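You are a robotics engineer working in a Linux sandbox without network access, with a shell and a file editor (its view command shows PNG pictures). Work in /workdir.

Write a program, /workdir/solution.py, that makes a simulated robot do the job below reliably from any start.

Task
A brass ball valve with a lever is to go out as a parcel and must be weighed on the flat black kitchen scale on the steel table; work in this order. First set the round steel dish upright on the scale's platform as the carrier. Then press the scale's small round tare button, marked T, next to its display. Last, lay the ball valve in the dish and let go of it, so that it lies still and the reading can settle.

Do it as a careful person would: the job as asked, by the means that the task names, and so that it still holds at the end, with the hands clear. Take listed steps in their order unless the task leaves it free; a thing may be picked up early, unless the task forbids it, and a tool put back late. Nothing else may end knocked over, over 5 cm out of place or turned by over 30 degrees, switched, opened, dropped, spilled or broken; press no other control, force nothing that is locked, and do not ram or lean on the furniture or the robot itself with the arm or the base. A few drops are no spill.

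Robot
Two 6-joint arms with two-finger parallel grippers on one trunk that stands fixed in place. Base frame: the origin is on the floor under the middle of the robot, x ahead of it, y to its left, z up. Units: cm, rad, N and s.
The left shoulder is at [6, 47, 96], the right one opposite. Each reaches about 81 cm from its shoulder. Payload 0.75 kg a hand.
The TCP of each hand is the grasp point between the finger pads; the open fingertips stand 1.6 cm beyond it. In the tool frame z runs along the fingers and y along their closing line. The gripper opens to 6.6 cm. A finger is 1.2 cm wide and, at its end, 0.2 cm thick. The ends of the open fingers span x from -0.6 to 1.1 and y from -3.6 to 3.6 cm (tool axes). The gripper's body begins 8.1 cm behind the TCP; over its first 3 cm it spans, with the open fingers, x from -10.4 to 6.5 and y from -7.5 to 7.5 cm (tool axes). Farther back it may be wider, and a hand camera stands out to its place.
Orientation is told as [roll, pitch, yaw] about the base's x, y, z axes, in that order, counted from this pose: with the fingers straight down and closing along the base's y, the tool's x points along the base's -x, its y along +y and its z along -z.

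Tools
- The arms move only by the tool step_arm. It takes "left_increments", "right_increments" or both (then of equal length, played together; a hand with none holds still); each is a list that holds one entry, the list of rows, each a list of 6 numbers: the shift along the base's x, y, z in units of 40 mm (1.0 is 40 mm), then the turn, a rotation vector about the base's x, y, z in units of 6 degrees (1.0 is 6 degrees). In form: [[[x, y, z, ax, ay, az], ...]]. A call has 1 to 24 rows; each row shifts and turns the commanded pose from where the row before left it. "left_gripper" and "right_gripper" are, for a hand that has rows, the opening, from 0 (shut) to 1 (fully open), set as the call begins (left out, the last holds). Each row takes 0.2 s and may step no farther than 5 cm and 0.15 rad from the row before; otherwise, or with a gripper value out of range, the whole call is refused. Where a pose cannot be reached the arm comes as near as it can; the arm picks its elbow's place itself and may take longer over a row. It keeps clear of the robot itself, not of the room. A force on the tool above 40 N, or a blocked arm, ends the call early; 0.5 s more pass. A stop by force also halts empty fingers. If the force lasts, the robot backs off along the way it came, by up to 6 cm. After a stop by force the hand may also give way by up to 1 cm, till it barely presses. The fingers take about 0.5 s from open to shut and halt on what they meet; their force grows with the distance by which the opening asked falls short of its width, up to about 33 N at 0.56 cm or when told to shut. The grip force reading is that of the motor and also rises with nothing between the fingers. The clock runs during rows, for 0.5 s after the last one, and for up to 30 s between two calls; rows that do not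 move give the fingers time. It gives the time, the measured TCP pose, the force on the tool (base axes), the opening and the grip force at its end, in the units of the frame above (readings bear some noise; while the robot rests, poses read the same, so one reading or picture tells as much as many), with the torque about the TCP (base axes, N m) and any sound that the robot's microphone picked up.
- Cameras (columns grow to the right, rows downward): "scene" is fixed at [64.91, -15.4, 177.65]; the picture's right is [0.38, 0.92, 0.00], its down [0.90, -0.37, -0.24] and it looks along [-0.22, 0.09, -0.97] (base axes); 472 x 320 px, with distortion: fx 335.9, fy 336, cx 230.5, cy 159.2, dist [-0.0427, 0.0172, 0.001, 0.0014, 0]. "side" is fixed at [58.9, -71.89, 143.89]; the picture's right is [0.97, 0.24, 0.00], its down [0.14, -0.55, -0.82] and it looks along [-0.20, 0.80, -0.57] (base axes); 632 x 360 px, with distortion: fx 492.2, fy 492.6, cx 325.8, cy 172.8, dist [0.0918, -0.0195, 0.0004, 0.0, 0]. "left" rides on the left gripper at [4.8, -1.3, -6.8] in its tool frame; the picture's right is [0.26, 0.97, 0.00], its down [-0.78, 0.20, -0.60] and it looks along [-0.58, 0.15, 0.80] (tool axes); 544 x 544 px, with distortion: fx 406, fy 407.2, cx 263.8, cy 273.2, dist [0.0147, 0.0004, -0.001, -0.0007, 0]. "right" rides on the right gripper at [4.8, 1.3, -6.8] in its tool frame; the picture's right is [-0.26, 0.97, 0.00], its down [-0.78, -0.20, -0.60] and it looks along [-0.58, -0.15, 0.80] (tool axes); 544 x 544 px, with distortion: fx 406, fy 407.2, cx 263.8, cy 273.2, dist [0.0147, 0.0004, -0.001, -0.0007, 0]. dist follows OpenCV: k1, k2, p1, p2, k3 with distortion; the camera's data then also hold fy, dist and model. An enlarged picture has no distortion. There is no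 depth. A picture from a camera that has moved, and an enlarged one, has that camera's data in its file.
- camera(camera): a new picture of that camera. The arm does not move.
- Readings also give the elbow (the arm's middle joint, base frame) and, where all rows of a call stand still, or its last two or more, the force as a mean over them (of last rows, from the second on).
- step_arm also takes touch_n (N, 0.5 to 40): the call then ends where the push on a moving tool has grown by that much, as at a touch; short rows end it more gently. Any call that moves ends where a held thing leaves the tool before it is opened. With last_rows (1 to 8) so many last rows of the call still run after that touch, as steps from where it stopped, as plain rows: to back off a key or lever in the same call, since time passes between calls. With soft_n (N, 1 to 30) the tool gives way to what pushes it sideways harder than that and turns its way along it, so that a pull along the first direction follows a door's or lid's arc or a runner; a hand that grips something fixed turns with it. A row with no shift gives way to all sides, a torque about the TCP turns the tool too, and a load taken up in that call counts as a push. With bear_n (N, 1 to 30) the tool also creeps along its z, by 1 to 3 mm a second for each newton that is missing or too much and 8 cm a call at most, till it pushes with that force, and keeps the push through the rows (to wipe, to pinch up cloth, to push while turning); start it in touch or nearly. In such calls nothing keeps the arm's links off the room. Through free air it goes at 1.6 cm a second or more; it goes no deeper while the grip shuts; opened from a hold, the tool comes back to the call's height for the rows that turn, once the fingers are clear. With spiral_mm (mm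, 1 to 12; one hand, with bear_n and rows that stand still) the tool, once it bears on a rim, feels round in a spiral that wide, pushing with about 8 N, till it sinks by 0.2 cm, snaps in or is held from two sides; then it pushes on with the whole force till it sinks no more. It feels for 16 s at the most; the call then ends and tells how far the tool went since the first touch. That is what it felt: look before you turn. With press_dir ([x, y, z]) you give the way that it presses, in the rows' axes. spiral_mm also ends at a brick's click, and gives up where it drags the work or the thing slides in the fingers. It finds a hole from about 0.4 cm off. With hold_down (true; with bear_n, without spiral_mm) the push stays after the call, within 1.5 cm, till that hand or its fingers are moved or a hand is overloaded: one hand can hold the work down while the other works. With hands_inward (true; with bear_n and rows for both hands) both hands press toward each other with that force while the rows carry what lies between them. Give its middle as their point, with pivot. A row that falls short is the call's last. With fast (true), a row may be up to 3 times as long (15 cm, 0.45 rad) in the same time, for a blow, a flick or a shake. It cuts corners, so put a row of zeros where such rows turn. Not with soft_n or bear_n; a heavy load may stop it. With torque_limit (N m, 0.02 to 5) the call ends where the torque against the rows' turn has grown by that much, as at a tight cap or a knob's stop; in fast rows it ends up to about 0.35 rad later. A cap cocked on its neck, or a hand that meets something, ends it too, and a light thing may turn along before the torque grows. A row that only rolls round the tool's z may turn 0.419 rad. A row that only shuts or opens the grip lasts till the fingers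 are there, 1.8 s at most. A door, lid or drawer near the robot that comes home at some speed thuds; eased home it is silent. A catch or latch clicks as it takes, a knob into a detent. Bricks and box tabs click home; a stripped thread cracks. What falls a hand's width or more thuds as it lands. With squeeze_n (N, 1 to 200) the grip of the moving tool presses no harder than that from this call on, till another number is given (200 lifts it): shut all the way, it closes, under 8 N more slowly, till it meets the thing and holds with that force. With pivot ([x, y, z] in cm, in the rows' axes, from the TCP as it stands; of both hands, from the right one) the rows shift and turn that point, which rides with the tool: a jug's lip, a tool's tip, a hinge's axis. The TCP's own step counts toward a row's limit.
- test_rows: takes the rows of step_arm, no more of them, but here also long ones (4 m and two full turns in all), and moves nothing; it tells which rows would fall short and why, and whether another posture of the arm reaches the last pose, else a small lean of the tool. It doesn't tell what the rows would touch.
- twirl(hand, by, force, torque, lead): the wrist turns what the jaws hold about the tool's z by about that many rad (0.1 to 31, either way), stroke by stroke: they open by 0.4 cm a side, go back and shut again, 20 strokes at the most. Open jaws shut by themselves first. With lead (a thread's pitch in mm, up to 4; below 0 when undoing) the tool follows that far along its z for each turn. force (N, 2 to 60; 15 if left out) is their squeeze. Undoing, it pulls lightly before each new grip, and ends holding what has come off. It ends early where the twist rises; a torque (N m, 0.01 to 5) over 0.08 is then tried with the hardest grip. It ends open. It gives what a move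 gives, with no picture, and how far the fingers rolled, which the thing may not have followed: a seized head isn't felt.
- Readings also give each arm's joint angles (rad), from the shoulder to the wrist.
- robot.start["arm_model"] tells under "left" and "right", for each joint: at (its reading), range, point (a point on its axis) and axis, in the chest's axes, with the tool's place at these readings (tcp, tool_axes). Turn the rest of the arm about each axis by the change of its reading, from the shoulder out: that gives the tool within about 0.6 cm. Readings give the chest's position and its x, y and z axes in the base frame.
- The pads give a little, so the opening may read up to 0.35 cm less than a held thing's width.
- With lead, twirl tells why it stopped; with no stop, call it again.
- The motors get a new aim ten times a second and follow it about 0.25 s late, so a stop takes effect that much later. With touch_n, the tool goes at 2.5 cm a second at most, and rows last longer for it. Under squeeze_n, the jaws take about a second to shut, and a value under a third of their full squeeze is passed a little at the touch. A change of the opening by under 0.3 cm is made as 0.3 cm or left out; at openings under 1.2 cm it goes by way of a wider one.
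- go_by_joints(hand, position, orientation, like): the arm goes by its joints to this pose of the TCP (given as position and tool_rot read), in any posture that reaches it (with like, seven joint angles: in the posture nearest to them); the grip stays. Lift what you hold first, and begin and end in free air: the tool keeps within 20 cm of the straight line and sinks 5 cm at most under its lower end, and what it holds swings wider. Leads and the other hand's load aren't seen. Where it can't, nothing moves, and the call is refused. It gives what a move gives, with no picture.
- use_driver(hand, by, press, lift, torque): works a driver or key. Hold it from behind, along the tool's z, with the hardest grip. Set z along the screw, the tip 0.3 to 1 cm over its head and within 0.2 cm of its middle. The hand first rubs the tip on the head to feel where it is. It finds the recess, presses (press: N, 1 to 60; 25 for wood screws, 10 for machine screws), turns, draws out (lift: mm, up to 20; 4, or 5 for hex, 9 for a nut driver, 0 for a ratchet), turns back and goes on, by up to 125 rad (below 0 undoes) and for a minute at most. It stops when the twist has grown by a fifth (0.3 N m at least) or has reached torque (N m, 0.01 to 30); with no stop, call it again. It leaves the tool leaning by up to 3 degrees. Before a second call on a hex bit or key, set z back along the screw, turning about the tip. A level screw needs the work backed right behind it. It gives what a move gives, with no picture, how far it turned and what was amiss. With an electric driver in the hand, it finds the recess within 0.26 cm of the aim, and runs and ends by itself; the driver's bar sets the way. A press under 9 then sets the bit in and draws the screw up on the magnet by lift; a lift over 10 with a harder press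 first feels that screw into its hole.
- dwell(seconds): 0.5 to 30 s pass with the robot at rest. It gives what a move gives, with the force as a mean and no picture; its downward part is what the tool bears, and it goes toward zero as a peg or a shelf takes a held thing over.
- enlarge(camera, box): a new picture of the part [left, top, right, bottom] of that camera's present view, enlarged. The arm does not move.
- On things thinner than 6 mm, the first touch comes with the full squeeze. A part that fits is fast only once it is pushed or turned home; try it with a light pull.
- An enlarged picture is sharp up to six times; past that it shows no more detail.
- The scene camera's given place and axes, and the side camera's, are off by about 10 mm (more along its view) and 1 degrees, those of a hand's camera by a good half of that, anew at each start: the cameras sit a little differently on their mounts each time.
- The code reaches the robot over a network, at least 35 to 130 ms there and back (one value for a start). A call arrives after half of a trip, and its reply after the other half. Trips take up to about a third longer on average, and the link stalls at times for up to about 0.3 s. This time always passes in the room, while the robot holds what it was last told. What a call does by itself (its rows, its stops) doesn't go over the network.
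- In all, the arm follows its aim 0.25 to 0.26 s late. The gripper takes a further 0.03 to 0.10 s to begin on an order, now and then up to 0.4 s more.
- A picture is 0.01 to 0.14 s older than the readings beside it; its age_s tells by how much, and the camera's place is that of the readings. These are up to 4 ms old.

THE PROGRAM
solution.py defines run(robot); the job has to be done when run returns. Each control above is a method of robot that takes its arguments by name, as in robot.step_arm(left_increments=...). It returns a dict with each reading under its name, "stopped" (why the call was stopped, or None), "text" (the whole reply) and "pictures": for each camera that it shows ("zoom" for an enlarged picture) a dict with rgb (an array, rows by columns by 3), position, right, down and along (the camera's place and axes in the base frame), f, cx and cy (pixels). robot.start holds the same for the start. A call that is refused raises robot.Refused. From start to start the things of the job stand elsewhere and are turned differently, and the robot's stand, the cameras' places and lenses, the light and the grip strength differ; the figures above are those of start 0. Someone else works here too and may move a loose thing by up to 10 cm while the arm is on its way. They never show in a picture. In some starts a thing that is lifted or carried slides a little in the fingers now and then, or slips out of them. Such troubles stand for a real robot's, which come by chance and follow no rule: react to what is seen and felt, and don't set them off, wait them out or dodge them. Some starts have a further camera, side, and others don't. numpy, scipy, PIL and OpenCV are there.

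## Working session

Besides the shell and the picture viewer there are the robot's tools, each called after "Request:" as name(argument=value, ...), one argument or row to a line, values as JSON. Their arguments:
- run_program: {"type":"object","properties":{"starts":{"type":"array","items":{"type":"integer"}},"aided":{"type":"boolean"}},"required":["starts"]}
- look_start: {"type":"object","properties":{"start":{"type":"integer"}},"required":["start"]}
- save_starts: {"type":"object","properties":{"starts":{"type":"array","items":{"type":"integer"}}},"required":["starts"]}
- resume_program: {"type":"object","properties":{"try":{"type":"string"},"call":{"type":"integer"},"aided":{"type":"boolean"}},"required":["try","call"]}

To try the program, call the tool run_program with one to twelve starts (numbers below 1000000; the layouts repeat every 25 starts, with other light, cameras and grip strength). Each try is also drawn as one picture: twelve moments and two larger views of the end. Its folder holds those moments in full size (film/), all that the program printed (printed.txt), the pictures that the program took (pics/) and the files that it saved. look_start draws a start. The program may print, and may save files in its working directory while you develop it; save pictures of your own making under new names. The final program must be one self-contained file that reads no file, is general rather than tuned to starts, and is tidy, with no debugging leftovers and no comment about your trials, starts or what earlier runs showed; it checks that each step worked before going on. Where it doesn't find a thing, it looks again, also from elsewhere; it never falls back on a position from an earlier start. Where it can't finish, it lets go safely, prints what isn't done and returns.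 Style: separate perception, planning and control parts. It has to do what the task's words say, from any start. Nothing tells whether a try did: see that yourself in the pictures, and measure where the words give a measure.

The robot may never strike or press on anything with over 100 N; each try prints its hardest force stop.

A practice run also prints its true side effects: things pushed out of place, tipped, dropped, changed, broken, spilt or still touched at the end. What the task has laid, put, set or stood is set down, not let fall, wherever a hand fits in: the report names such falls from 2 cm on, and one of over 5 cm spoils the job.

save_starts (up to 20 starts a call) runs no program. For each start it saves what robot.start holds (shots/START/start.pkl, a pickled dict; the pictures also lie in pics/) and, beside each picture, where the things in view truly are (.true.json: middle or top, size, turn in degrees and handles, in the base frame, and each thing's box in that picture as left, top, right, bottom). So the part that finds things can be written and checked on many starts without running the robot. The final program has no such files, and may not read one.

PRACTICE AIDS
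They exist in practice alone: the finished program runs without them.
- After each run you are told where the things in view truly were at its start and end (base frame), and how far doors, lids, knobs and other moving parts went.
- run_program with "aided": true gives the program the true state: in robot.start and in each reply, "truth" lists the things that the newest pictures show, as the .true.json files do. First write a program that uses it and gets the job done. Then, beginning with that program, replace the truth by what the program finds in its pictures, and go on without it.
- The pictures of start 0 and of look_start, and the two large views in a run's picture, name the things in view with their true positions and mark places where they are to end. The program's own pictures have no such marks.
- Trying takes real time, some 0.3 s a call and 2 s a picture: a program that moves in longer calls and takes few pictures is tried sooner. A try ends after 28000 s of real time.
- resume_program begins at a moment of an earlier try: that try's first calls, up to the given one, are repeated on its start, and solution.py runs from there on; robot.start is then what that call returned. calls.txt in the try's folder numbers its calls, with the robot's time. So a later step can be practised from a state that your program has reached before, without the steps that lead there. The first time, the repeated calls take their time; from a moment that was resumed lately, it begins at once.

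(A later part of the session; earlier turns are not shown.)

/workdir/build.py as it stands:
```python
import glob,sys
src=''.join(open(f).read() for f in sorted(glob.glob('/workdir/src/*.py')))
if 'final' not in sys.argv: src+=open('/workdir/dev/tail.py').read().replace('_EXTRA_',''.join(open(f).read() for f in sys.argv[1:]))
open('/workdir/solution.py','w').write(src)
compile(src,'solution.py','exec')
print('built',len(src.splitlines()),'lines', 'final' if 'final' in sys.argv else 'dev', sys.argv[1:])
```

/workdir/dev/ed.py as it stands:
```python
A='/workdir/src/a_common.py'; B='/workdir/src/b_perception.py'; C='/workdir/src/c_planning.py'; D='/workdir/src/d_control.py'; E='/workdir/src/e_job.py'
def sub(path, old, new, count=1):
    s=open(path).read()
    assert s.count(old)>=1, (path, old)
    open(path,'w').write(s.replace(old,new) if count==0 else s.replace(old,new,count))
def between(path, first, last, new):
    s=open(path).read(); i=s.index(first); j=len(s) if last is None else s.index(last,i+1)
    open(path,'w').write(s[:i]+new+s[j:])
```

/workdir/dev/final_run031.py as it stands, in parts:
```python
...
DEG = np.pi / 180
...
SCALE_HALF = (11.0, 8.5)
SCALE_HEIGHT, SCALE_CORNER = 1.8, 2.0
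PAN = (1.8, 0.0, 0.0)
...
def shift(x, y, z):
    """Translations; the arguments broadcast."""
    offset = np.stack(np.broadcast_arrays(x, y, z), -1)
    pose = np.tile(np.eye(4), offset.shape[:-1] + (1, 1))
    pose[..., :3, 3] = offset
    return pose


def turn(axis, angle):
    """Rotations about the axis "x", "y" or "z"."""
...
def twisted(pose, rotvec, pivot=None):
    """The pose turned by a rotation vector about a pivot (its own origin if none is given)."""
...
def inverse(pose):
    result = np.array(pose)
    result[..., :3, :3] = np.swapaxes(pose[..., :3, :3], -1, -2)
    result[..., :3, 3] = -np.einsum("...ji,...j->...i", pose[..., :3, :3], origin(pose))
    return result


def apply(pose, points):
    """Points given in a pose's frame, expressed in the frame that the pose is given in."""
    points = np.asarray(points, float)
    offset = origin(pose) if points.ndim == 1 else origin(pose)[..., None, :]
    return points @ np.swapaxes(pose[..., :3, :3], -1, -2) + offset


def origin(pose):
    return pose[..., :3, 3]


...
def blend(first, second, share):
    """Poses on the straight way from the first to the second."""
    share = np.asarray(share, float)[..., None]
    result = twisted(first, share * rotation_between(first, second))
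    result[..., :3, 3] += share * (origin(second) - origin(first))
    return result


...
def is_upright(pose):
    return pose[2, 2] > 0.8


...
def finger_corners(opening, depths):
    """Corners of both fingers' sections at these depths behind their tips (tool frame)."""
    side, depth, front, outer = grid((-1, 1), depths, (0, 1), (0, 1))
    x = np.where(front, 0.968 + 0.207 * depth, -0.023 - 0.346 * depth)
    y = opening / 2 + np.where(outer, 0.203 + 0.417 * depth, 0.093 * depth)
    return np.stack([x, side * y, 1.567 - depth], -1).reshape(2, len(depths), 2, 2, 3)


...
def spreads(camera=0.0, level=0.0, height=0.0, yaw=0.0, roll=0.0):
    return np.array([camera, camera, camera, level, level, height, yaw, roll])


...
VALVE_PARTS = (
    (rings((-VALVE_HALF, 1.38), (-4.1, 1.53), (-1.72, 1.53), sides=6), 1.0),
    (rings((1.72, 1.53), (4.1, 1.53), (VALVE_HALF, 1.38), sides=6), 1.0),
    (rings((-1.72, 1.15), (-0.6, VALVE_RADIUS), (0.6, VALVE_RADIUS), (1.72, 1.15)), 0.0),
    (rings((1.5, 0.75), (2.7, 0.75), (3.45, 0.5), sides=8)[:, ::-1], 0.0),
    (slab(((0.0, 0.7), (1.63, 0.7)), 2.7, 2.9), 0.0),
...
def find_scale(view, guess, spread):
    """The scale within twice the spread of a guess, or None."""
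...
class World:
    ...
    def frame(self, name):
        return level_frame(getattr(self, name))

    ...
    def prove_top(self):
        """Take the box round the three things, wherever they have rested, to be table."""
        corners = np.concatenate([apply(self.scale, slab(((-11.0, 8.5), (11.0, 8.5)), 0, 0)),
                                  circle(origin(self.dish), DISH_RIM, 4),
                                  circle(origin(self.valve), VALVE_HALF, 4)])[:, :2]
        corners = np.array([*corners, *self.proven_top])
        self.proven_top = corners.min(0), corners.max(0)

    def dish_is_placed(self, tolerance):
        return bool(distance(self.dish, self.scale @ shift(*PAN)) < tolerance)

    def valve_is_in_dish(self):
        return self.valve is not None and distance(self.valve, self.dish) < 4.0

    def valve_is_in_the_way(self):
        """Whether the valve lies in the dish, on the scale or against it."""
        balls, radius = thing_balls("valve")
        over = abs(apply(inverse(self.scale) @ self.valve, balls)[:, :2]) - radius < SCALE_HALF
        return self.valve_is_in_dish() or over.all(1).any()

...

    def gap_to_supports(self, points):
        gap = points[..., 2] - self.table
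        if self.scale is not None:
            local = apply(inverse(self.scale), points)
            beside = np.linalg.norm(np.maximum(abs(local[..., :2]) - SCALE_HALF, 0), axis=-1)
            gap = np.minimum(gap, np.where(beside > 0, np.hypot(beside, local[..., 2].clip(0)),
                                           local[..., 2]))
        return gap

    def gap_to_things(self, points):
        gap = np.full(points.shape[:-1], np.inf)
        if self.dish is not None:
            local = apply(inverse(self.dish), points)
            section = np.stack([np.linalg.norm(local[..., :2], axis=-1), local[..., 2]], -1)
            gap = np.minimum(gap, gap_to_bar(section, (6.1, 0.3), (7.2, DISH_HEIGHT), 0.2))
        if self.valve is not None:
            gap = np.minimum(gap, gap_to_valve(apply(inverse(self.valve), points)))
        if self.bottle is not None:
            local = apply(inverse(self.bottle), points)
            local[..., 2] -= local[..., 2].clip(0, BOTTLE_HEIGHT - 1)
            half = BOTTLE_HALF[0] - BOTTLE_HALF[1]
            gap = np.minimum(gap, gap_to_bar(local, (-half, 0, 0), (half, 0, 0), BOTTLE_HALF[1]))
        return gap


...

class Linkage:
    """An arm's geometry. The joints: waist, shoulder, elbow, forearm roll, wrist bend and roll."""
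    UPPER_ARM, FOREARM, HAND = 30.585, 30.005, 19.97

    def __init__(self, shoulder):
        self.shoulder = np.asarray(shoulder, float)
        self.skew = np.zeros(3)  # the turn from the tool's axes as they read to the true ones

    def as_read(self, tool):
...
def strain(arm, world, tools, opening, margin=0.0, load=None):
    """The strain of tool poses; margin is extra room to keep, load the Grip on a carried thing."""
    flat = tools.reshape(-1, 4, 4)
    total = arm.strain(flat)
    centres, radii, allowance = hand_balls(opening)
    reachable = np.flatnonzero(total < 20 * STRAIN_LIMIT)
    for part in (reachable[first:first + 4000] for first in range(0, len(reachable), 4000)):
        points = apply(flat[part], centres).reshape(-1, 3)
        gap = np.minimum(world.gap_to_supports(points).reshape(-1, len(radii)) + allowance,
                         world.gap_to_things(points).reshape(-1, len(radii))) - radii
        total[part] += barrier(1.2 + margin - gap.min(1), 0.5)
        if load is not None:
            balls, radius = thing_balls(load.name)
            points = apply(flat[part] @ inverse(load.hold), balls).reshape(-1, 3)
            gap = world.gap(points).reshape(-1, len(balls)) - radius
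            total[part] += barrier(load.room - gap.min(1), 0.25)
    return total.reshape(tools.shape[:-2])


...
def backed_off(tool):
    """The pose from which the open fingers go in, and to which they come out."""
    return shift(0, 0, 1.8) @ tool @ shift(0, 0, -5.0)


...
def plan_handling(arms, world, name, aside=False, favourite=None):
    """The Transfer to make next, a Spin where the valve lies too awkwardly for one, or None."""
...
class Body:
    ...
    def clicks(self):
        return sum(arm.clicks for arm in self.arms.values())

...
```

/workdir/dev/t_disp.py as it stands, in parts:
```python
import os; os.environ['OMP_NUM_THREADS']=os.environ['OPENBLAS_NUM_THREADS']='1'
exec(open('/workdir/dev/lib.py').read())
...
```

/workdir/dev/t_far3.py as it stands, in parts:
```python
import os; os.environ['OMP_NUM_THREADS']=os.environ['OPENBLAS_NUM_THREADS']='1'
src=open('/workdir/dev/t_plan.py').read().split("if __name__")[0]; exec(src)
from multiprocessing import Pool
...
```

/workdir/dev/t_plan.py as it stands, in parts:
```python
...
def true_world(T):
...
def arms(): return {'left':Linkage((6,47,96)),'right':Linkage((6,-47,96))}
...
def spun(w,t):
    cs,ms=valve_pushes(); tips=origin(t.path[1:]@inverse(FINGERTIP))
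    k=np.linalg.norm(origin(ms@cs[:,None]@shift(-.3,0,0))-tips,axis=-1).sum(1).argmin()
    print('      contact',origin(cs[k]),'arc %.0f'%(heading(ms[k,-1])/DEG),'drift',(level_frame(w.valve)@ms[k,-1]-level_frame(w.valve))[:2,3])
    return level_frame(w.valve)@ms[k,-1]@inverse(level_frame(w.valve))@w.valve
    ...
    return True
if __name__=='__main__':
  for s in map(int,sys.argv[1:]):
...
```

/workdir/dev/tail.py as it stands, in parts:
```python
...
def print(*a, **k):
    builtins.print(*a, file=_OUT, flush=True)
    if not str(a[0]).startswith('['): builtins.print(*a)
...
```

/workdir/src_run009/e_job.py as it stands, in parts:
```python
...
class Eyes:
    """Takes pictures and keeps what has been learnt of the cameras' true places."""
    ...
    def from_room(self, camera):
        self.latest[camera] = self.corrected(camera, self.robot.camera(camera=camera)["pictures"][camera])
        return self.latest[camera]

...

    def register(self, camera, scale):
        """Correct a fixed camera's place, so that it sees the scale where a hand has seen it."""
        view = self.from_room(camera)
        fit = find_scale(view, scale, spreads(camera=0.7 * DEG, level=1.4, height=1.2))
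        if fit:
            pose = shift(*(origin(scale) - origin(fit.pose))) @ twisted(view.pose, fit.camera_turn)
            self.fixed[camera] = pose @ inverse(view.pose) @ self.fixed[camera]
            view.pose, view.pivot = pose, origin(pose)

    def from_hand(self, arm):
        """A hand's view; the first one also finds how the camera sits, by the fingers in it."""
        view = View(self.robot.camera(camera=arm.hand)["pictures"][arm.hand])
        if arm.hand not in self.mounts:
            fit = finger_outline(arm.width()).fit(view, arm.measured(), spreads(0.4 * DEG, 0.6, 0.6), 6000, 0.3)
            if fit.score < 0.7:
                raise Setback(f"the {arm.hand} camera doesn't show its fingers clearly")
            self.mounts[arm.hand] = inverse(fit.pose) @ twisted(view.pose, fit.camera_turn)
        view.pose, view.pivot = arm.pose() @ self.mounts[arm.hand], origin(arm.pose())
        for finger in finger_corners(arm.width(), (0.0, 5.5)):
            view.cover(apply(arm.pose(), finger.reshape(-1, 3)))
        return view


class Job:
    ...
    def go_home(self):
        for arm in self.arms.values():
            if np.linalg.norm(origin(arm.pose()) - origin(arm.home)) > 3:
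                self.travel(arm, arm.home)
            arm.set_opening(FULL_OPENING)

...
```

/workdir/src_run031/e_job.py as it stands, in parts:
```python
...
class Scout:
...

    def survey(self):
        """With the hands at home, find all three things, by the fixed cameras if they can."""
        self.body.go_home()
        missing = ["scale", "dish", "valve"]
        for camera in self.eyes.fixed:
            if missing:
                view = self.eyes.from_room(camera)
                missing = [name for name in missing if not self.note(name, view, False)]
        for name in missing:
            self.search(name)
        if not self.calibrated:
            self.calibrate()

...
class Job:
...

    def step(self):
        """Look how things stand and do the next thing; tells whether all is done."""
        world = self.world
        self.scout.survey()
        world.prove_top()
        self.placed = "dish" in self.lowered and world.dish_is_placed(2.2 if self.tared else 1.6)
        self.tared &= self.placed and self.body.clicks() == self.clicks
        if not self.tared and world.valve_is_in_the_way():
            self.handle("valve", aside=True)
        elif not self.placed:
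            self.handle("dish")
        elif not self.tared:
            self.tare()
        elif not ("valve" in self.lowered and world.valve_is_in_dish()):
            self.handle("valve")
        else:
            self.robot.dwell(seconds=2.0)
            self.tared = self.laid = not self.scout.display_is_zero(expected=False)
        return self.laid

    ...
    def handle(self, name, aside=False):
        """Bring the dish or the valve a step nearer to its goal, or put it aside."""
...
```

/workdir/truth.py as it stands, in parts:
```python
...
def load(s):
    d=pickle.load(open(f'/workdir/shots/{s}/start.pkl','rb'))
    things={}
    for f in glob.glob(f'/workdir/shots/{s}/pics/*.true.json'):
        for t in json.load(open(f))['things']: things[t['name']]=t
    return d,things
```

View /workdir/v/p.png

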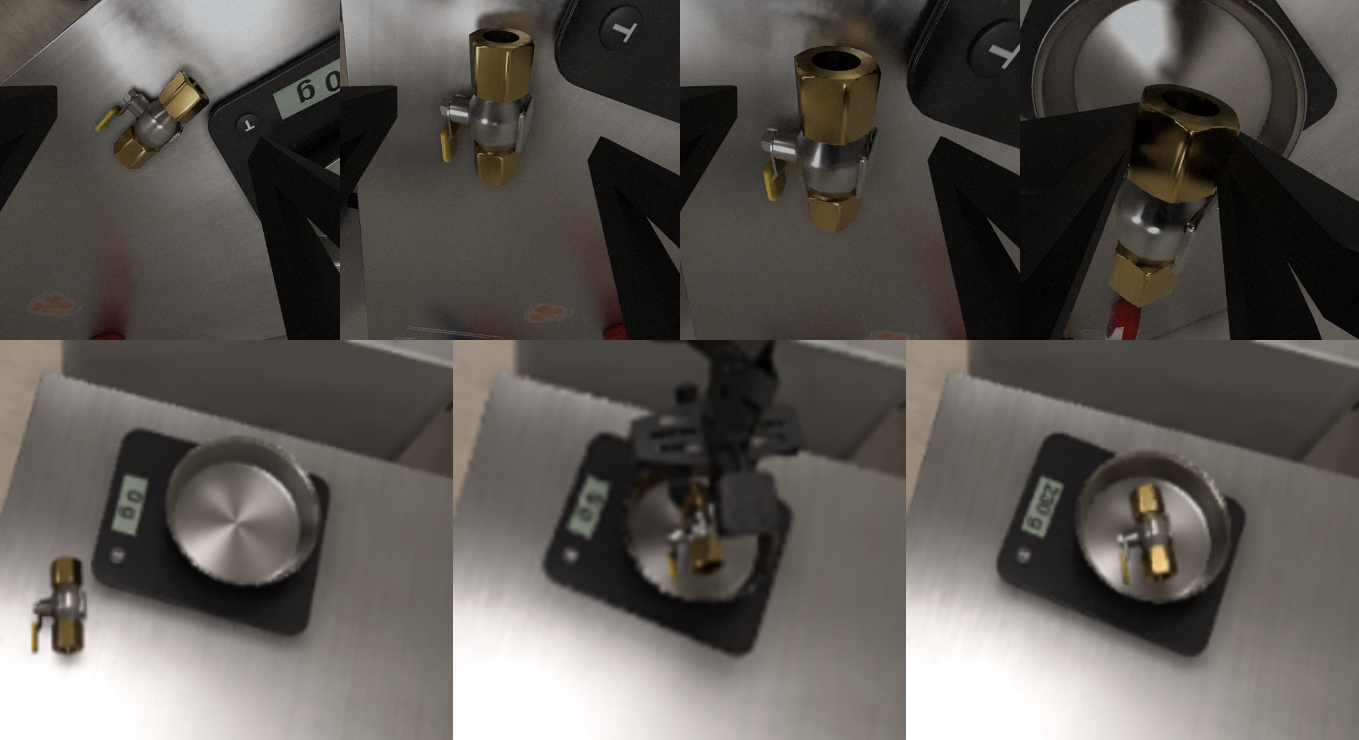

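```bash
cd /workdir; sed -n 104,132p runs/031_start417/calls.txt | cut -c1-60 | tr '\n' ';'; cat > solution.py <<'E'
def run(robot):
    r = robot.camera(camera="scene")
    for t in r["truth"]:
        if t["name"] in ("kitchen scale", "ball valve", "steel parts dish"): print(t["name"], t.get("centre"), t.get("yaw"), t.get("tilt"))
    print({k: v for k, v in robot.start.items() if k in ("left_position", "left_tool_rot", "left_contact_force", "left_gripper_width")})
E
```

```text
104 181.8 s camera;105 186.3 s step_arm;106 186.4 s camera;107 190.1 s step_arm;108 190.3 s camera;109 192.6 s step_arm;110 192.7 s camera;111 194.7 s step_arm;112 196.1 s step_arm;113 197.3 s step_arm;114 199.2 s step_arm;115 201.8 s step_arm;116 203.6 s step_arm;117 204.8 s step_arm;118 209.6 s step_arm;119 209.7 s camera;120 211.1 s step_arm;121 212.1 s step_arm;122 213.1 s step_arm;123 214.1 s step_arm;124 215.2 s step_arm;125 216.2 s step_arm;126 217.2 s step_arm;127 218.2 s step_arm;128 219.3 s step_arm;129 220.3 s step_arm;130 221.3 s step_arm;131 222.3 s step_arm;132 223.4 s step_arm;
```

Request:
resume_program(
  try="031_start417",
  call=113,
  aided=true,
)

```text
start 417: the program ran to its end; ended at 198 s after 1 calls; force stops 0; side effects: scale is still touched; picture: runs/033_start417/film.png
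truly, at the start (base frame, cm): steel parts dish middle [37.7, -5.6, 87.1], turned 12.0 degrees; kitchen scale pan top [53.8, 21.8, 86.8], turned -90.0 degrees; kitchen scale tare button middle [43.4, 16.3, 86.9], slid to -0.0 (shut 0.0, open 0.2); ball valve middle [56.1, -13.2, 87.2], turned -88.0 degrees; kitchen scale middle [52.0, 21.8, 85.9], turned -90.0 degrees; ball valve lever middle [56.2, -14.7, 89.8], turned to 0.0 degrees (shut 90.0, open 0.0); stirring rod middle [50.0, -36.5, 85.3], turned 4.0 degrees; washing-up liquid middle [72.0, -22.2, 96.2], turned -90.0 degrees; safety goggles middle [44.0, -48.0, 88.7], turned -70.0 degrees
truly, at the end (base frame, cm): steel parts dish middle [54.0, 22.0, 89.4], turned 52.0 degrees; kitchen scale pan top [53.8, 21.7, 87.3], turned -89.0 degrees; kitchen scale tare button middle [43.4, 16.1, 87.0], slid to -0.0 (shut 0.0, open 0.2); ball valve middle [39.3, 10.1, 86.6], turned -74.0 degrees; ball valve lever middle [37.3, 8.0, 85.9], turned to 0.0 degrees (shut 90.0, open 0.0); kitchen scale middle [52.0, 21.7, 86.4], turned -89.0 degrees; safety goggles middle [44.0, -48.0, 88.7], turned -70.0 degrees; stirring rod middle [50.0, -36.5, 85.3], turned 4.0 degrees; lab beaker middle [59.8, -50.0, 89.7], turned 0.0 degrees
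truly, parts that move: kitchen scale tare button slides from 0 (shut) to 2 (open) mm: -0 at the start, -0 to 2 on the way, -0 at the end; ball valve lever turns from 90 (shut) to 0 (open) degrees: 0 at the start, 0 to 0 on the way, 0 at the end
steel parts dish [54.0, 22.0, 89.4] 52.0 4
ball valve [39.3, 10.1, 86.6] -74.0 105
kitchen scale [52.0, 21.7, 86.4] -89.0 4
{'left_position': [39.36, 12.19, 88.22], 'left_tool_rot': [0.042, -0.094, -1.555], 'left_contact_force': [-11.8, 15.3, 25.2], 'left_gripper_width': 6.58}
```

Request:
resume_program(
  try="031_start417",
  call=117,
  aided=true,
)

```text
start 417: the program ran to its end; ended at 205 s after 1 calls; force stops 0; side effects: spare ball valve is still touched; picture: runs/034_start417/film.png
truly, at the start (base frame, cm): steel parts dish middle [37.7, -5.6, 87.1], turned 12.0 degrees; kitchen scale pan top [53.8, 21.8, 86.8], turned -90.0 degrees; kitchen scale tare button middle [43.4, 16.3, 86.9], slid to -0.0 (shut 0.0, open 0.2); ball valve middle [56.1, -13.2, 87.2], turned -88.0 degrees; kitchen scale middle [52.0, 21.8, 85.9], turned -90.0 degrees; ball valve lever middle [56.2, -14.7, 89.8], turned to 0.0 degrees (shut 90.0, open 0.0); stirring rod middle [50.0, -36.5, 85.3], turned 4.0 degrees; washing-up liquid middle [72.0, -22.2, 96.2], turned -90.0 degrees; safety goggles middle [44.0, -48.0, 88.7], turned -70.0 degrees
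truly, at the end (base frame, cm): steel parts dish middle [54.7, 20.8, 88.9], turned 44.0 degrees; kitchen scale pan top [54.4, 20.5, 86.8], turned -97.0 degrees; kitchen scale tare button middle [43.4, 16.3, 86.9], slid to -0.0 (shut 0.0, open 0.2); ball valve middle [39.0, 9.6, 91.2], turned -86.0 degrees; ball valve lever middle [36.9, 7.8, 90.2], turned to 0.0 degrees (shut 90.0, open 0.0); kitchen scale middle [52.6, 20.7, 85.9], turned -97.0 degrees; safety goggles middle [44.0, -48.0, 88.7], turned -70.0 degrees; stirring rod middle [50.0, -36.5, 85.3], turned 4.0 degrees; lab beaker middle [59.8, -50.0, 89.7], turned 0.0 degrees
truly, parts that move: kitchen scale tare button slides from 0 (shut) to 2 (open) mm: -0 at the start, -0 to -0 on the way, -0 at the end; ball valve lever turns from 90 (shut) to 0 (open) degrees: 0 at the start, 0 to 0 on the way, 0 at the end
steel parts dish [54.7, 20.8, 88.9] 44.0 0
ball valve [39.0, 9.6, 91.2] -86.0 118
kitchen scale [52.6, 20.7, 85.9] -97.0 0
{'left_position': [39.23, 12.32, 91.9], 'left_tool_rot': [0.024, -0.08, -1.544], 'left_contact_force': [16.5, -17.1, -2.2], 'left_gripper_width': 2.55}
```

```bash
cd /workdir; cp dev/final_run031.py solution.py; cat dev/t_plan.py | head -40; python - <<'E'
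exec(open('/workdir/dev/ed.py').read())
between(C,'    def gap_to_supports(self, points):','    def gap_to_things','''    def gap_to_supports(self, points, allowance=0.0):
        """The gap to table and scale; the allowance counts in full only over their tops."""
        gap = points[..., 2] - self.table + allowance
        if self.scale is not None:
            local = apply(inverse(self.scale), points)
            outside = np.maximum(abs(local[..., :2]) - SCALE_HALF + SCALE_CORNER, 0)
            beside, above = np.linalg.norm(outside, axis=-1) - SCALE_CORNER, local[..., 2]
            over = np.where(above > 0, np.hypot(beside.clip(0), above), 3 * above)
            gap = np.minimum(gap, np.maximum(over + allowance, beside + 0.4 * allowance))
        return gap

''')
sub(C,'''        points = apply(flat[part], centres).reshape(-1, 3)
        gap = np.minimum(world.gap_to_supports(points).reshape(-1, len(radii)) + allowance,
                         world.gap_to_things(points).reshape(-1, len(radii))) - radii
''','''        points = apply(flat[part], centres).reshape(-1, 3)
        gap = np.minimum(world.gap_to_supports(points, np.tile(allowance, len(part))),
                         world.gap_to_things(points)).reshape(-1, len(radii)) - radii
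''')
E
cat > dev/t_near.py <<'E'
import os; os.environ['OMP_NUM_THREADS']=os.environ['OPENBLAS_NUM_THREADS']='1'
src=open('/workdir/dev/t_plan.py').read().split("if __name__")[0]; exec(src)
if len(sys.argv)>3: exec(open(sys.argv[3]).read().split('def run(robot)')[0].replace('class Linkage','class Linkage'))
from multiprocessing import Pool
import io,contextlib
def bump(w,tools,opening):
    p=apply(inverse(w.scale),apply(tools,finger_corners(opening,np.arange(0,3,.25)).reshape(-1,3)).reshape(-1,3))
    b=np.linalg.norm(np.maximum(abs(p[:,:2])-SCALE_HALF+SCALE_CORNER,0),axis=1)-SCALE_CORNER
    return np.maximum(b,np.where(p[:,2]>-.15,9,-9)).min()
def case(k):
    rng=np.random.default_rng(k); s=k%25; d,T=load(s); w=true_world(T); A=arms(); w.prove_top()
    w.dish=w.scale@shift(*PAN)
    while True:
        p=shift(w.scale[0,3]+rng.uniform(-18,8),w.scale[1,3]+rng.uniform(-16,0),85+1.75)@turn('z',rng.uniform(0,6.3))@turn('x',rng.choice([0,105*DEG,-105*DEG]))
        pts=apply(p,np.concatenate([q for q,_ in VALVE_PARTS])); l=apply(inverse(w.scale),pts)
        b=(np.linalg.norm(np.maximum(abs(l[:,:2])-SCALE_HALF+SCALE_CORNER,0),axis=1)-SCALE_CORNER).min()
        if .1<b<2.5 and pts[:,0].min()>32: break
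    w.valve=p; w.prove_top(); worst=9; spins=0
    for _ in range(5):
        t=plan_handling(A,w,'valve')
        if not t: return k,b,is_upright(p),'NOPLAN',worst,spins
        if isinstance(t,Spin):
            worst=min(worst,bump(w,w.frame('valve')@t.path,0.)); spins+=1
            with contextlib.redirect_stdout(io.StringIO()): w.valve=spun(w,t)
            continue
        tool=w.frame('valve')@t.grip.take
        return k,b,is_upright(p),'ok',min(worst,bump(w,blend(tool,backed_off(tool),np.linspace(0,1,12)),t.grip.opening)),spins
    return k,b,is_upright(p),'LOOP',worst,spins
if __name__=='__main__':
    with Pool(2) as P: R=P.map(case,range(int(sys.argv[1]),int(sys.argv[2])))
    for r in R:
        if r[3]!='ok' or r[4]<-.2: print('%d gap %.1f up %d %s bump %.1f spins %d'%r,end='; ')
    print('\nok',sum(r[3]=='ok' for r in R),'of',len(R),'bumps<0',sum(r[4]<0 for r in R),'<-.5',sum(r[4]<-.5 for r in R),'spins',sum(r[5]>0 for r in R))
E
time python dev/t_near.py 0 80 dev/final_run031.py; time python dev/t_near.py 0 80
```

```text
exec(open('/workdir/dev/lib.py').read())
def true_world(T):
    w=World()
    s=T['kitchen scale']['centre']; w.scale=shift(s[0],s[1],86.8)
    d=T['steel parts dish']['centre']; w.dish=shift(d[0],d[1],85)
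    v=T['ball valve']; w.valve=shift(v['centre'][0],v['centre'][1],86.75)@turn('z',v['yaw']*DEG)
    w.bottle=shift(s[0]+20,s[1]-44,85)@turn('z',np.pi/2)
    corners = np.concatenate([
            apply(w.scale, np.concatenate(rounded_box(np.zeros(3), SCALE_HALF, 2.0, 4.0))),
            apply(w.dish, circle((0, 0, 0), DISH_RIM, 24)),
            apply(level_frame(w.valve), circle((0, 0, 0), VALVE_HALF, 12))])
    w.proven_top = corners[:,:2].min(0),corners[:,:2].max(0)
    return w
def arms(): return {'left':Linkage((6,47,96)),'right':Linkage((6,-47,96))}
def ps(T): return '%s yaw %.0f'%(origin(T),heading(T)/DEG)
def tf(t):
    if isinstance(t,Spin): return 'SPIN %s from %s to %s lean %.0f cost %.1f'%(t.hand,origin(t.path[1]@inverse(FINGERTIP)),origin(t.path[-1]@inverse(FINGERTIP)),np.arccos(-t.path[0][2,2])/DEG,t.cost)
    g=t.grip; print(end='doubt %.1f '%g.doubt)
    return '%s at %s lean %.0f askew %.0f open %.1f -> %s final %s cost %.1f'%(t.hand,origin(g.take),np.arccos(-g.take[2,2])/DEG,rotation_between(g.hold,g.take)[2]/DEG,g.opening,ps(t.place),t.final,t.cost)
def spun(w,t):
    cs,ms=valve_pushes(); tips=origin(t.path[1:]@inverse(FINGERTIP))
    k=np.linalg.norm(origin(ms@cs[:,None]@shift(-.3,0,0))-tips,axis=-1).sum(1).argmin()
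    print('      contact',origin(cs[k]),'arc %.0f'%(heading(ms[k,-1])/DEG),'drift',(level_frame(w.valve)@ms[k,-1]-level_frame(w.valve))[:2,3])
    return level_frame(w.valve)@ms[k,-1]@inverse(level_frame(w.valve))@w.valve
def simulate(w,A,say=print,names=('dish','valve')):
    for name in names:
        for k in range(6):
            t0=time.time()
            t=plan_handling(A,w,name)
            if not t: say('   FAIL'); return False
            say('  ',name,tf(t),'%.1fs'%(time.time()-t0))
            if isinstance(t,Spin): w.valve=spun(w,t); continue
            setattr(w,name,t.place@inverse(level_frame(getattr(w,name)))@getattr(w,name))
            if t.final: break
        else: say('   LOOP'); return False
    return True
if __name__=='__main__':
  for s in map(int,sys.argv[1:]):
    d,T=load(s); w=true_world(T); A=arms()
    print('==',s,'scale',ps(w.scale),'dish',ps(w.dish),'valve',ps(w.valve))
0 gap 0.9 up 1 ok bump -0.2 spins 1; 1 gap 0.6 up 0 ok bump -0.3 spins 0; 2 gap 0.5 up 0 ok bump -1.9 spins 0; 4 gap 0.5 up 0 ok bump -0.6 spins 0; 21 gap 0.8 up 0 ok bump -0.3 spins 0; 28 gap 0.3 up 0 ok bump -0.6 spins 0; 29 gap 0.2 up 0 ok bump -1.7 spins 1; 41 gap 0.1 up 0 ok bump -2.0 spins 0; 64 gap 0.2 up 0 ok bump -0.3 spins 1; 71 gap 1.6 up 0 ok bump -0.3 spins 4; 73 gap 0.6 up 1 ok bump -1.9 spins 0; 
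ok 80 of 80 bumps<0 15 <-.5 6 spins 16
21 gap 0.8 up 0 ok bump -0.3 spins 0; 41 gap 0.1 up 0 ok bump -0.7 spins 1; 
ok 80 of 80 bumps<0 4 <-.5 1 spins 21
real	0m54.889s
user	1m34.198s
sys	0m3.109s

real	1m0.273s
user	1m48.295s
sys	0m3.689s
```

```bash
cd /workdir; python - <<'E'
exec(open('/workdir/dev/ed.py').read())
between(B,'    def register(self, camera, scale):','    def from_hand(self, arm):','''    def register(self, camera, scale):
        """Correct a fixed camera's place, so that it sees the scale where a hand has seen it.

        A camera that can't make the scale out, as in glare, is not relied on any more.
        """
        view = self.from_room(camera)
        fit = find_scale(view, scale, spreads(camera=0.7 * DEG, level=1.4, height=1.2))
        if fit:
            pose = shift(*(origin(scale) - origin(fit.pose))) @ twisted(view.pose, fit.camera_turn)
            self.fixed[camera] = pose @ inverse(view.pose) @ self.fixed[camera]
            view.pose, view.pivot = pose, origin(pose)
        else:
            del self.fixed[camera], self.latest[camera]

''')
sub(E,'''        for camera in self.eyes.fixed:
            self.eyes.register(camera, world.scale)''','''        for camera in list(self.eyes.fixed):
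            self.eyes.register(camera, world.scale)''')
sub(E,'''    def survey(self):
        """With the hands at home, find all three things, by the fixed cameras if they can."""
        self.body.go_home()
        missing = ["scale", "dish", "valve"]
        for camera in self.eyes.fixed:
            if missing:
''','''    def survey(self, by_hand=False):
        """Find all three things from home: by the fixed cameras if they can, unless by_hand."""
        self.body.go_home()
        missing = ["scale", "dish", "valve"]
        for camera in self.eyes.fixed:
            if missing and not by_hand:
''')
between(E,'    def step(self):','        elif not self.placed:','''    def at_goal(self):
        """The things that were set down at their goal and are seen to be there."""
        seen = {"dish": self.world.dish_is_placed(2.2 if self.tared else 1.6),
                "valve": self.world.valve_is_in_dish()}
        return {name for name in self.lowered if seen[name]}

    def step(self):
        """Look how things stand and do the next thing; tells whether all is done."""
        self.scout.survey()
        if self.at_goal() != self.lowered:
            self.scout.survey(by_hand=True)
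        self.world.prove_top()
        self.placed = "dish" in self.at_goal()
        self.tared &= self.placed and self.body.clicks() == self.clicks
        if not self.tared and self.world.valve_is_in_the_way():
            self.handle("valve", aside=True)
''')
sub(E,'''        elif not ("valve" in self.lowered and world.valve_is_in_dish()):''','''        elif "valve" not in self.at_goal():''')
E
sed -n '/def at_goal/,/def tare/p' src/e_job.py; awk 'length>100{print FILENAME": "FNR}' src/*.py
cat > dev/x_nofixed.py <<'E'
# no fixed camera can be registered
def _reg(self, camera, scale):
    self.from_room(camera); del self.fixed[camera], self.latest[camera]
Eyes.register = _reg
E
cat > dev/x_sideonly.py <<'E'
_reg0 = Eyes.register
def _reg(self, camera, scale):
    if camera == 'side': return _reg0(self, camera, scale)
    self.from_room(camera); del self.fixed[camera], self.latest[camera]
Eyes.register = _reg
E
python build.py dev/x_nofixed.py; (python dev/t_route.py 0 50 > v/route.txt 2>&1 &)
```

```text
    def at_goal(self):
        """The things that were set down at their goal and are seen to be there."""
        seen = {"dish": self.world.dish_is_placed(2.2 if self.tared else 1.6),
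                "valve": self.world.valve_is_in_dish()}
        return {name for name in self.lowered if seen[name]}

    def step(self):
        """Look how things stand and do the next thing; tells whether all is done."""
        self.scout.survey()
        if self.at_goal() != self.lowered:
            self.scout.survey(by_hand=True)
        self.world.prove_top()
        self.placed = "dish" in self.at_goal()
        self.tared &= self.placed and self.body.clicks() == self.clicks
        if not self.tared and self.world.valve_is_in_the_way():
            self.handle("valve", aside=True)
        elif not self.placed:
            self.handle("dish")
        elif not self.tared:
            self.tare()
        elif "valve" not in self.at_goal():
            self.handle("valve")
        else:
            self.robot.dwell(seconds=2.0)
            self.tared = self.laid = not self.scout.display_is_zero(expected=False)
        return self.laid

    def tare(self):
built 1879 lines dev ['dev/x_nofixed.py']
```

Request:
run_program(
  starts=[422,403,405,409,413,417],
  aided=true,
)

```text
start 422: the program ran to its end; ended at 419 s after 215 calls; force stops 0; side effects: none; picture: runs/035_start422/film.png
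truly, at the start (base frame, cm): steel parts dish middle [39.7, -17.1, 87.1], turned -120.0 degrees; kitchen scale pan top [61.6, 8.0, 86.8], turned -90.0 degrees; kitchen scale tare button middle [51.2, 2.5, 86.9], slid to -0.0 (shut 0.0, open 0.2); ball valve middle [68.3, -10.3, 87.2], turned 0.0 degrees; kitchen scale middle [59.8, 8.0, 85.9], turned -90.0 degrees; stirring rod middle [50.0, -46.5, 85.3], turned 4.0 degrees
truly, at the end (base frame, cm): steel parts dish middle [62.0, 8.0, 88.9], turned -79.0 degrees; kitchen scale pan top [61.6, 8.0, 86.8], turned -90.0 degrees; kitchen scale tare button middle [51.2, 2.5, 86.9], slid to -0.0 (shut 0.0, open 0.2); ball valve middle [62.9, 7.5, 90.4], turned -29.0 degrees; stirring rod middle [50.0, -46.5, 85.3], turned 4.0 degrees; safety goggles middle [44.0, -58.0, 88.7], turned -70.0 degrees
truly, parts that move: kitchen scale tare button slides from 0 (shut) to 2 (open) mm: -0 at the start, -0 to 2 on the way, -0 at the end; ball valve lever turns from 90 (shut) to 0 (open) degrees: 0 at the start, 0 to 0 on the way, 0 at the end
Setback: the dish is not where it was seen
   !! heard 122 click
Done: the valve lies in the dish on the tared scale.
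calls 215 clock 418.7 stops 0

start 403: the program ran to its end; ended at 366 s after 199 calls; force stops 0; side effects: none; picture: runs/035_start403/film.png
truly, at the start (base frame, cm): steel parts dish middle [41.3, -21.8, 87.1], turned -22.0 degrees; kitchen scale pan top [58.8, 8.0, 86.8], turned -90.0 degrees; kitchen scale tare button middle [48.4, 2.5, 86.9], slid to -0.0 (shut 0.0, open 0.2); ball valve middle [75.0, -17.4, 87.2], turned 46.0 degrees; kitchen scale middle [57.0, 8.0, 85.9], turned -90.0 degrees; stirring rod middle [50.0, -46.5, 85.3], turned 4.0 degrees
truly, at the end (base frame, cm): steel parts dish middle [59.0, 7.9, 88.9], turned 25.0 degrees; kitchen scale pan top [58.8, 8.0, 86.8], turned -90.0 degrees; kitchen scale tare button middle [48.4, 2.5, 86.9], slid to -0.0 (shut 0.0, open 0.2); ball valve middle [60.0, 7.3, 90.4], turned -19.0 degrees; stirring rod middle [50.0, -46.5, 85.3], turned 4.0 degrees; safety goggles middle [44.0, -58.0, 88.7], turned -70.0 degrees; kitchen scale middle [57.0, 8.0, 85.9], turned -90.0 degrees; ball valve lever middle [61.4, 6.8, 93.0], turned to 0.0 degrees (shut 90.0, open 0.0)
truly, parts that move: kitchen scale tare button slides from 0 (shut) to 2 (open) mm: -0 at the start, -0 to 2 on the way, -0 at the end; ball valve lever turns from 90 (shut) to 0 (open) degrees: 0 at the start, 0 to 0 on the way, 0 at the end
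   !! heard 104 click
Done: the valve lies in the dish on the tared scale.
calls 199 clock 366.1 stops 0

start 405: the program ran to its end; ended at 403 s after 215 calls; force stops 0; side effects: none; picture: runs/035_start405/film.png
truly, at the start (base frame, cm): steel parts dish middle [38.1, -20.4, 87.1], turned 18.0 degrees; kitchen scale pan top [49.8, 13.0, 86.8], turned -90.0 degrees; kitchen scale tare button middle [39.4, 7.5, 86.9], slid to -0.0 (shut 0.0, open 0.2); ball valve middle [61.4, -9.7, 87.2], turned -156.0 degrees; kitchen scale middle [48.0, 13.0, 85.9], turned -90.0 degrees; stirring rod middle [50.0, -41.5, 85.3], turned 4.0 degrees; ball valve lever middle [60.0, -10.3, 89.8], turned to 0.0 degrees (shut 90.0, open 0.0); safety goggles middle [44.0, -53.0, 88.7], turned -70.0 degrees; washing-up liquid middle [68.0, -31.0, 96.2], turned -90.0 degrees; lab beaker middle [59.8, -55.0, 89.7], turned 0.0 degrees
truly, at the end (base frame, cm): steel parts dish middle [49.6, 12.4, 88.9], turned 50.0 degrees; kitchen scale pan top [49.8, 13.0, 86.8], turned -90.0 degrees; kitchen scale tare button middle [39.4, 7.5, 86.9], slid to -0.0 (shut 0.0, open 0.2); ball valve middle [49.7, 12.1, 90.4], turned -70.0 degrees; safety goggles middle [44.0, -53.0, 88.7], turned -70.0 degrees; stirring rod middle [50.0, -41.5, 85.3], turned 4.0 degrees; ball valve lever middle [50.3, 10.7, 93.0], turned to 0.0 degrees (shut 90.0, open 0.0); kitchen scale middle [48.0, 13.0, 85.9], turned -90.0 degrees; washing-up liquid middle [68.0, -31.0, 96.2], turned -90.0 degrees; lab beaker middle [59.8, -55.0, 89.7], turned 0.0 degrees
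truly, parts that move: kitchen scale tare button slides from 0 (shut) to 2 (open) mm: -0 at the start, -0 to 2 on the way, -0 at the end; ball valve lever turns from 90 (shut) to 0 (open) degrees: 0 at the start, 0 to 0 on the way, 0 at the end
   !! heard 108 click
Setback: the valve is not where it was seen
Done: the valve lies in the dish on the tared scale.
calls 215 clock 402.9 stops 0

start 409: the program ran to its end; ended at 327 s after 181 calls; force stops 0; side effects: none; picture: runs/035_start409/film.png
truly, at the start (base frame, cm): steel parts dish middle [49.0, -17.3, 87.1], turned -138.0 degrees; kitchen scale pan top [53.8, 8.0, 86.8], turned -90.0 degrees; kitchen scale tare button middle [43.4, 2.5, 86.9], slid to -0.0 (shut 0.0, open 0.2); ball valve middle [71.2, -18.6, 87.2], turned -136.0 degrees; kitchen scale middle [52.0, 8.0, 85.9], turned -90.0 degrees; ball valve lever middle [70.1, -19.6, 89.8], turned to 0.0 degrees (shut 90.0, open 0.0); washing-up liquid middle [72.0, -36.0, 96.2], turned -90.0 degrees; stirring rod middle [50.0, -56.5, 85.3], turned 4.0 degrees
truly, at the end (base frame, cm): steel parts dish middle [53.0, 6.9, 88.9], turned -113.0 degrees; kitchen scale pan top [53.8, 8.0, 86.8], turned -90.0 degrees; kitchen scale tare button middle [43.4, 2.5, 86.9], slid to -0.0 (shut 0.0, open 0.2); ball valve middle [53.4, 7.3, 90.4], turned -114.0 degrees; ball valve lever middle [52.8, 5.9, 93.0], turned to 0.0 degrees (shut 90.0, open 0.0); stirring rod middle [50.0, -56.5, 85.3], turned 4.0 degrees; kitchen scale middle [52.0, 8.0, 85.9], turned -90.0 degrees; safety goggles middle [44.0, -68.0, 88.7], turned -70.0 degrees
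truly, parts that move: kitchen scale tare button slides from 0 (shut) to 2 (open) mm: -0 at the start, -0 to 2 on the way, -0 at the end; ball valve lever turns from 90 (shut) to 0 (open) degrees: 0 at the start, 0 to 0 on the way, 0 at the end
   !! heard 118 click
Done: the valve lies in the dish on the tared scale.
calls 181 clock 327.1 stops 0

start 413: the program ran to its end; ended at 414 s after 224 calls; force stops 0; side effects: none; picture: runs/035_start413/film.png
truly, at the start (base frame, cm): steel parts dish middle [48.1, -18.5, 87.1], turned 87.0 degrees; kitchen scale pan top [59.9, 8.0, 86.8], turned -90.0 degrees; kitchen scale tare button middle [49.5, 2.5, 86.9], slid to -0.0 (shut 0.0, open 0.2); ball valve middle [75.3, -17.5, 87.2], turned 83.0 degrees; kitchen scale middle [58.1, 8.0, 85.9], turned -90.0 degrees; stirring rod middle [50.0, -46.5, 85.3], turned 4.0 degrees
truly, at the end (base frame, cm): steel parts dish middle [59.9, 7.1, 88.9], turned 87.0 degrees; kitchen scale pan top [59.9, 8.0, 86.8], turned -90.0 degrees; kitchen scale tare button middle [49.5, 2.5, 86.9], slid to -0.0 (shut 0.0, open 0.2); ball valve middle [61.4, 6.9, 90.4], turned -19.0 degrees; stirring rod middle [50.0, -46.5, 85.3], turned 4.0 degrees; safety goggles middle [44.0, -58.0, 88.7], turned -70.0 degrees
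truly, parts that move: kitchen scale tare button slides from 0 (shut) to 2 (open) mm: -0 at the start, -0 to 2 on the way, -0 at the end; ball valve lever turns from 90 (shut) to 0 (open) degrees: 0 at the start, 0 to 0 on the way, 0 at the end
   !! heard 106 click
Done: the valve lies in the dish on the tared scale.
calls 224 clock 413.6 stops 0

start 417: the program ran to its end; ended at 336 s after 184 calls; force stops 0; side effects: none; picture: runs/035_start417/film.png
truly, at the start (base frame, cm): steel parts dish middle [37.7, -5.6, 87.1], turned 12.0 degrees; kitchen scale pan top [53.8, 21.8, 86.8], turned -90.0 degrees; kitchen scale tare button middle [43.4, 16.3, 86.9], slid to -0.0 (shut 0.0, open 0.2); ball valve middle [56.1, -13.2, 87.2], turned -88.0 degrees; kitchen scale middle [52.0, 21.8, 85.9], turned -90.0 degrees; ball valve lever middle [56.2, -14.7, 89.8], turned to 0.0 degrees (shut 90.0, open 0.0); stirring rod middle [50.0, -36.5, 85.3], turned 4.0 degrees; washing-up liquid middle [72.0, -22.2, 96.2], turned -90.0 degrees; safety goggles middle [44.0, -48.0, 88.7], turned -70.0 degrees
truly, at the end (base frame, cm): steel parts dish middle [54.5, 22.2, 88.9], turned 41.0 degrees; kitchen scale pan top [53.8, 21.8, 86.8], turned -90.0 degrees; kitchen scale tare button middle [43.4, 16.3, 86.9], slid to -0.0 (shut 0.0, open 0.2); ball valve middle [54.9, 22.0, 90.4], turned -48.0 degrees; safety goggles middle [44.0, -48.0, 88.7], turned -70.0 degrees; stirring rod middle [50.0, -36.5, 85.3], turned 4.0 degrees; ball valve lever middle [55.9, 20.9, 93.0], turned to 0.0 degrees (shut 90.0, open 0.0); kitchen scale middle [52.0, 21.8, 85.9], turned -90.0 degrees; lab beaker middle [59.8, -50.0, 89.7], turned 0.0 degrees
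truly, parts that move: kitchen scale tare button slides from 0 (shut) to 2 (open) mm: -0 at the start, -0 to 2 on the way, -0 at the end; ball valve lever turns from 90 (shut) to 0 (open) degrees: 0 at the start, 0 to 0 on the way, 0 at the end
Setback: the dish is not where it was seen
   !! heard 90 click
Done: the valve lies in the dish on the tared scale.
calls 184 clock 336.0 stops 0
```

```bash
cd /workdir; cat v/route.txt; cat > dev/sights.py <<'E'
import sys,glob,re,numpy as np
from collections import defaultdict
E=defaultdict(list)
for r in sys.argv[1:]:
  for f in sorted(glob.glob(f'/workdir/runs/{r}*/trace.txt')):
    for l in open(f):
        m=re.match(r'\[(\d+) \d+s\]\s+sight\((\w+), view, (\w+)(.*?)\) -> (None|Sighting\(\[(.*?)\].*?score ([\d.]+)\)).*true \[(.*?)\]',l)
        if not m or int(m[1])<13: continue
        key=(m[2],'hand' if m[3]=='True' else 'fixed')
        if m[5]=='None': E[key].append(np.nan); print('miss',f.split('/')[-2],m[1],key); continue
        p=np.array(m[6].split(),float); t=np.array(m[8].split(','),float); e=np.linalg.norm((p-t)[:2]); E[key].append(e)
        if e>1.6: print('far',f.split('/')[-2],m[1],key,p,t,m[7])
for k,v in E.items(): print(k,len(v),'miss',np.isnan(v).sum(),np.nanpercentile(v,[50,90,100]).round(2))
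E
python dev/sights.py 035; for s in 400 401 402 403 404 405 406 407 408 409 410 411; do [ -f runs/028_start$s/pics/000_side.png ] && echo -n "$s "; done; for s in 412 413 414 415 416 417 418 419 420 421 422 423; do [ -f runs/031_start$s/pics/000_side.png ] && echo -n "$s "; done; python build.py dev/x_sideonly.py
```

```text
dish relay 26 height med/max 3.3 3.4 strain med/max 0.0 0.0 gap med/min 3.2 2.3
dish final 50 height med/max 5.1 6.8 strain med/max 0.1 2.3 gap med/min 3.0 2.4
valve relay 41 height med/max 2.7 4.9 strain med/max 0.2 7.7 gap med/min 2.6 1.7
valve final 50 height med/max 9.4 10.1 strain med/max 0.5 2.0 gap med/min 2.2 1.7
far 035_start403 18 ('dish', 'hand') [ 39.55 -20.19  85.38] [ 41.3 -21.8  87.1] 0.66
miss 035_start405 18 ('dish', 'hand')
miss 035_start405 21 ('dish', 'hand')
miss 035_start409 14 ('valve', 'hand')
far 035_start409 17 ('valve', 'hand') [ 71.31 -16.91  86.81] [ 71.2 -18.6  87.2] 0.98
('scale', 'hand') 56 miss 0 [0.42 0.71 0.77]
('dish', 'hand') 53 miss 2 [0.56 0.91 2.38]
('valve', 'hand') 53 miss 1 [0.62 1.3  1.69]
400 401 402 403 404 405 406 407 408 409 410 411 412 413 414 415 416 417 418 419 420 421 422 423 built 1880 lines dev ['dev/x_sideonly.py']
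```

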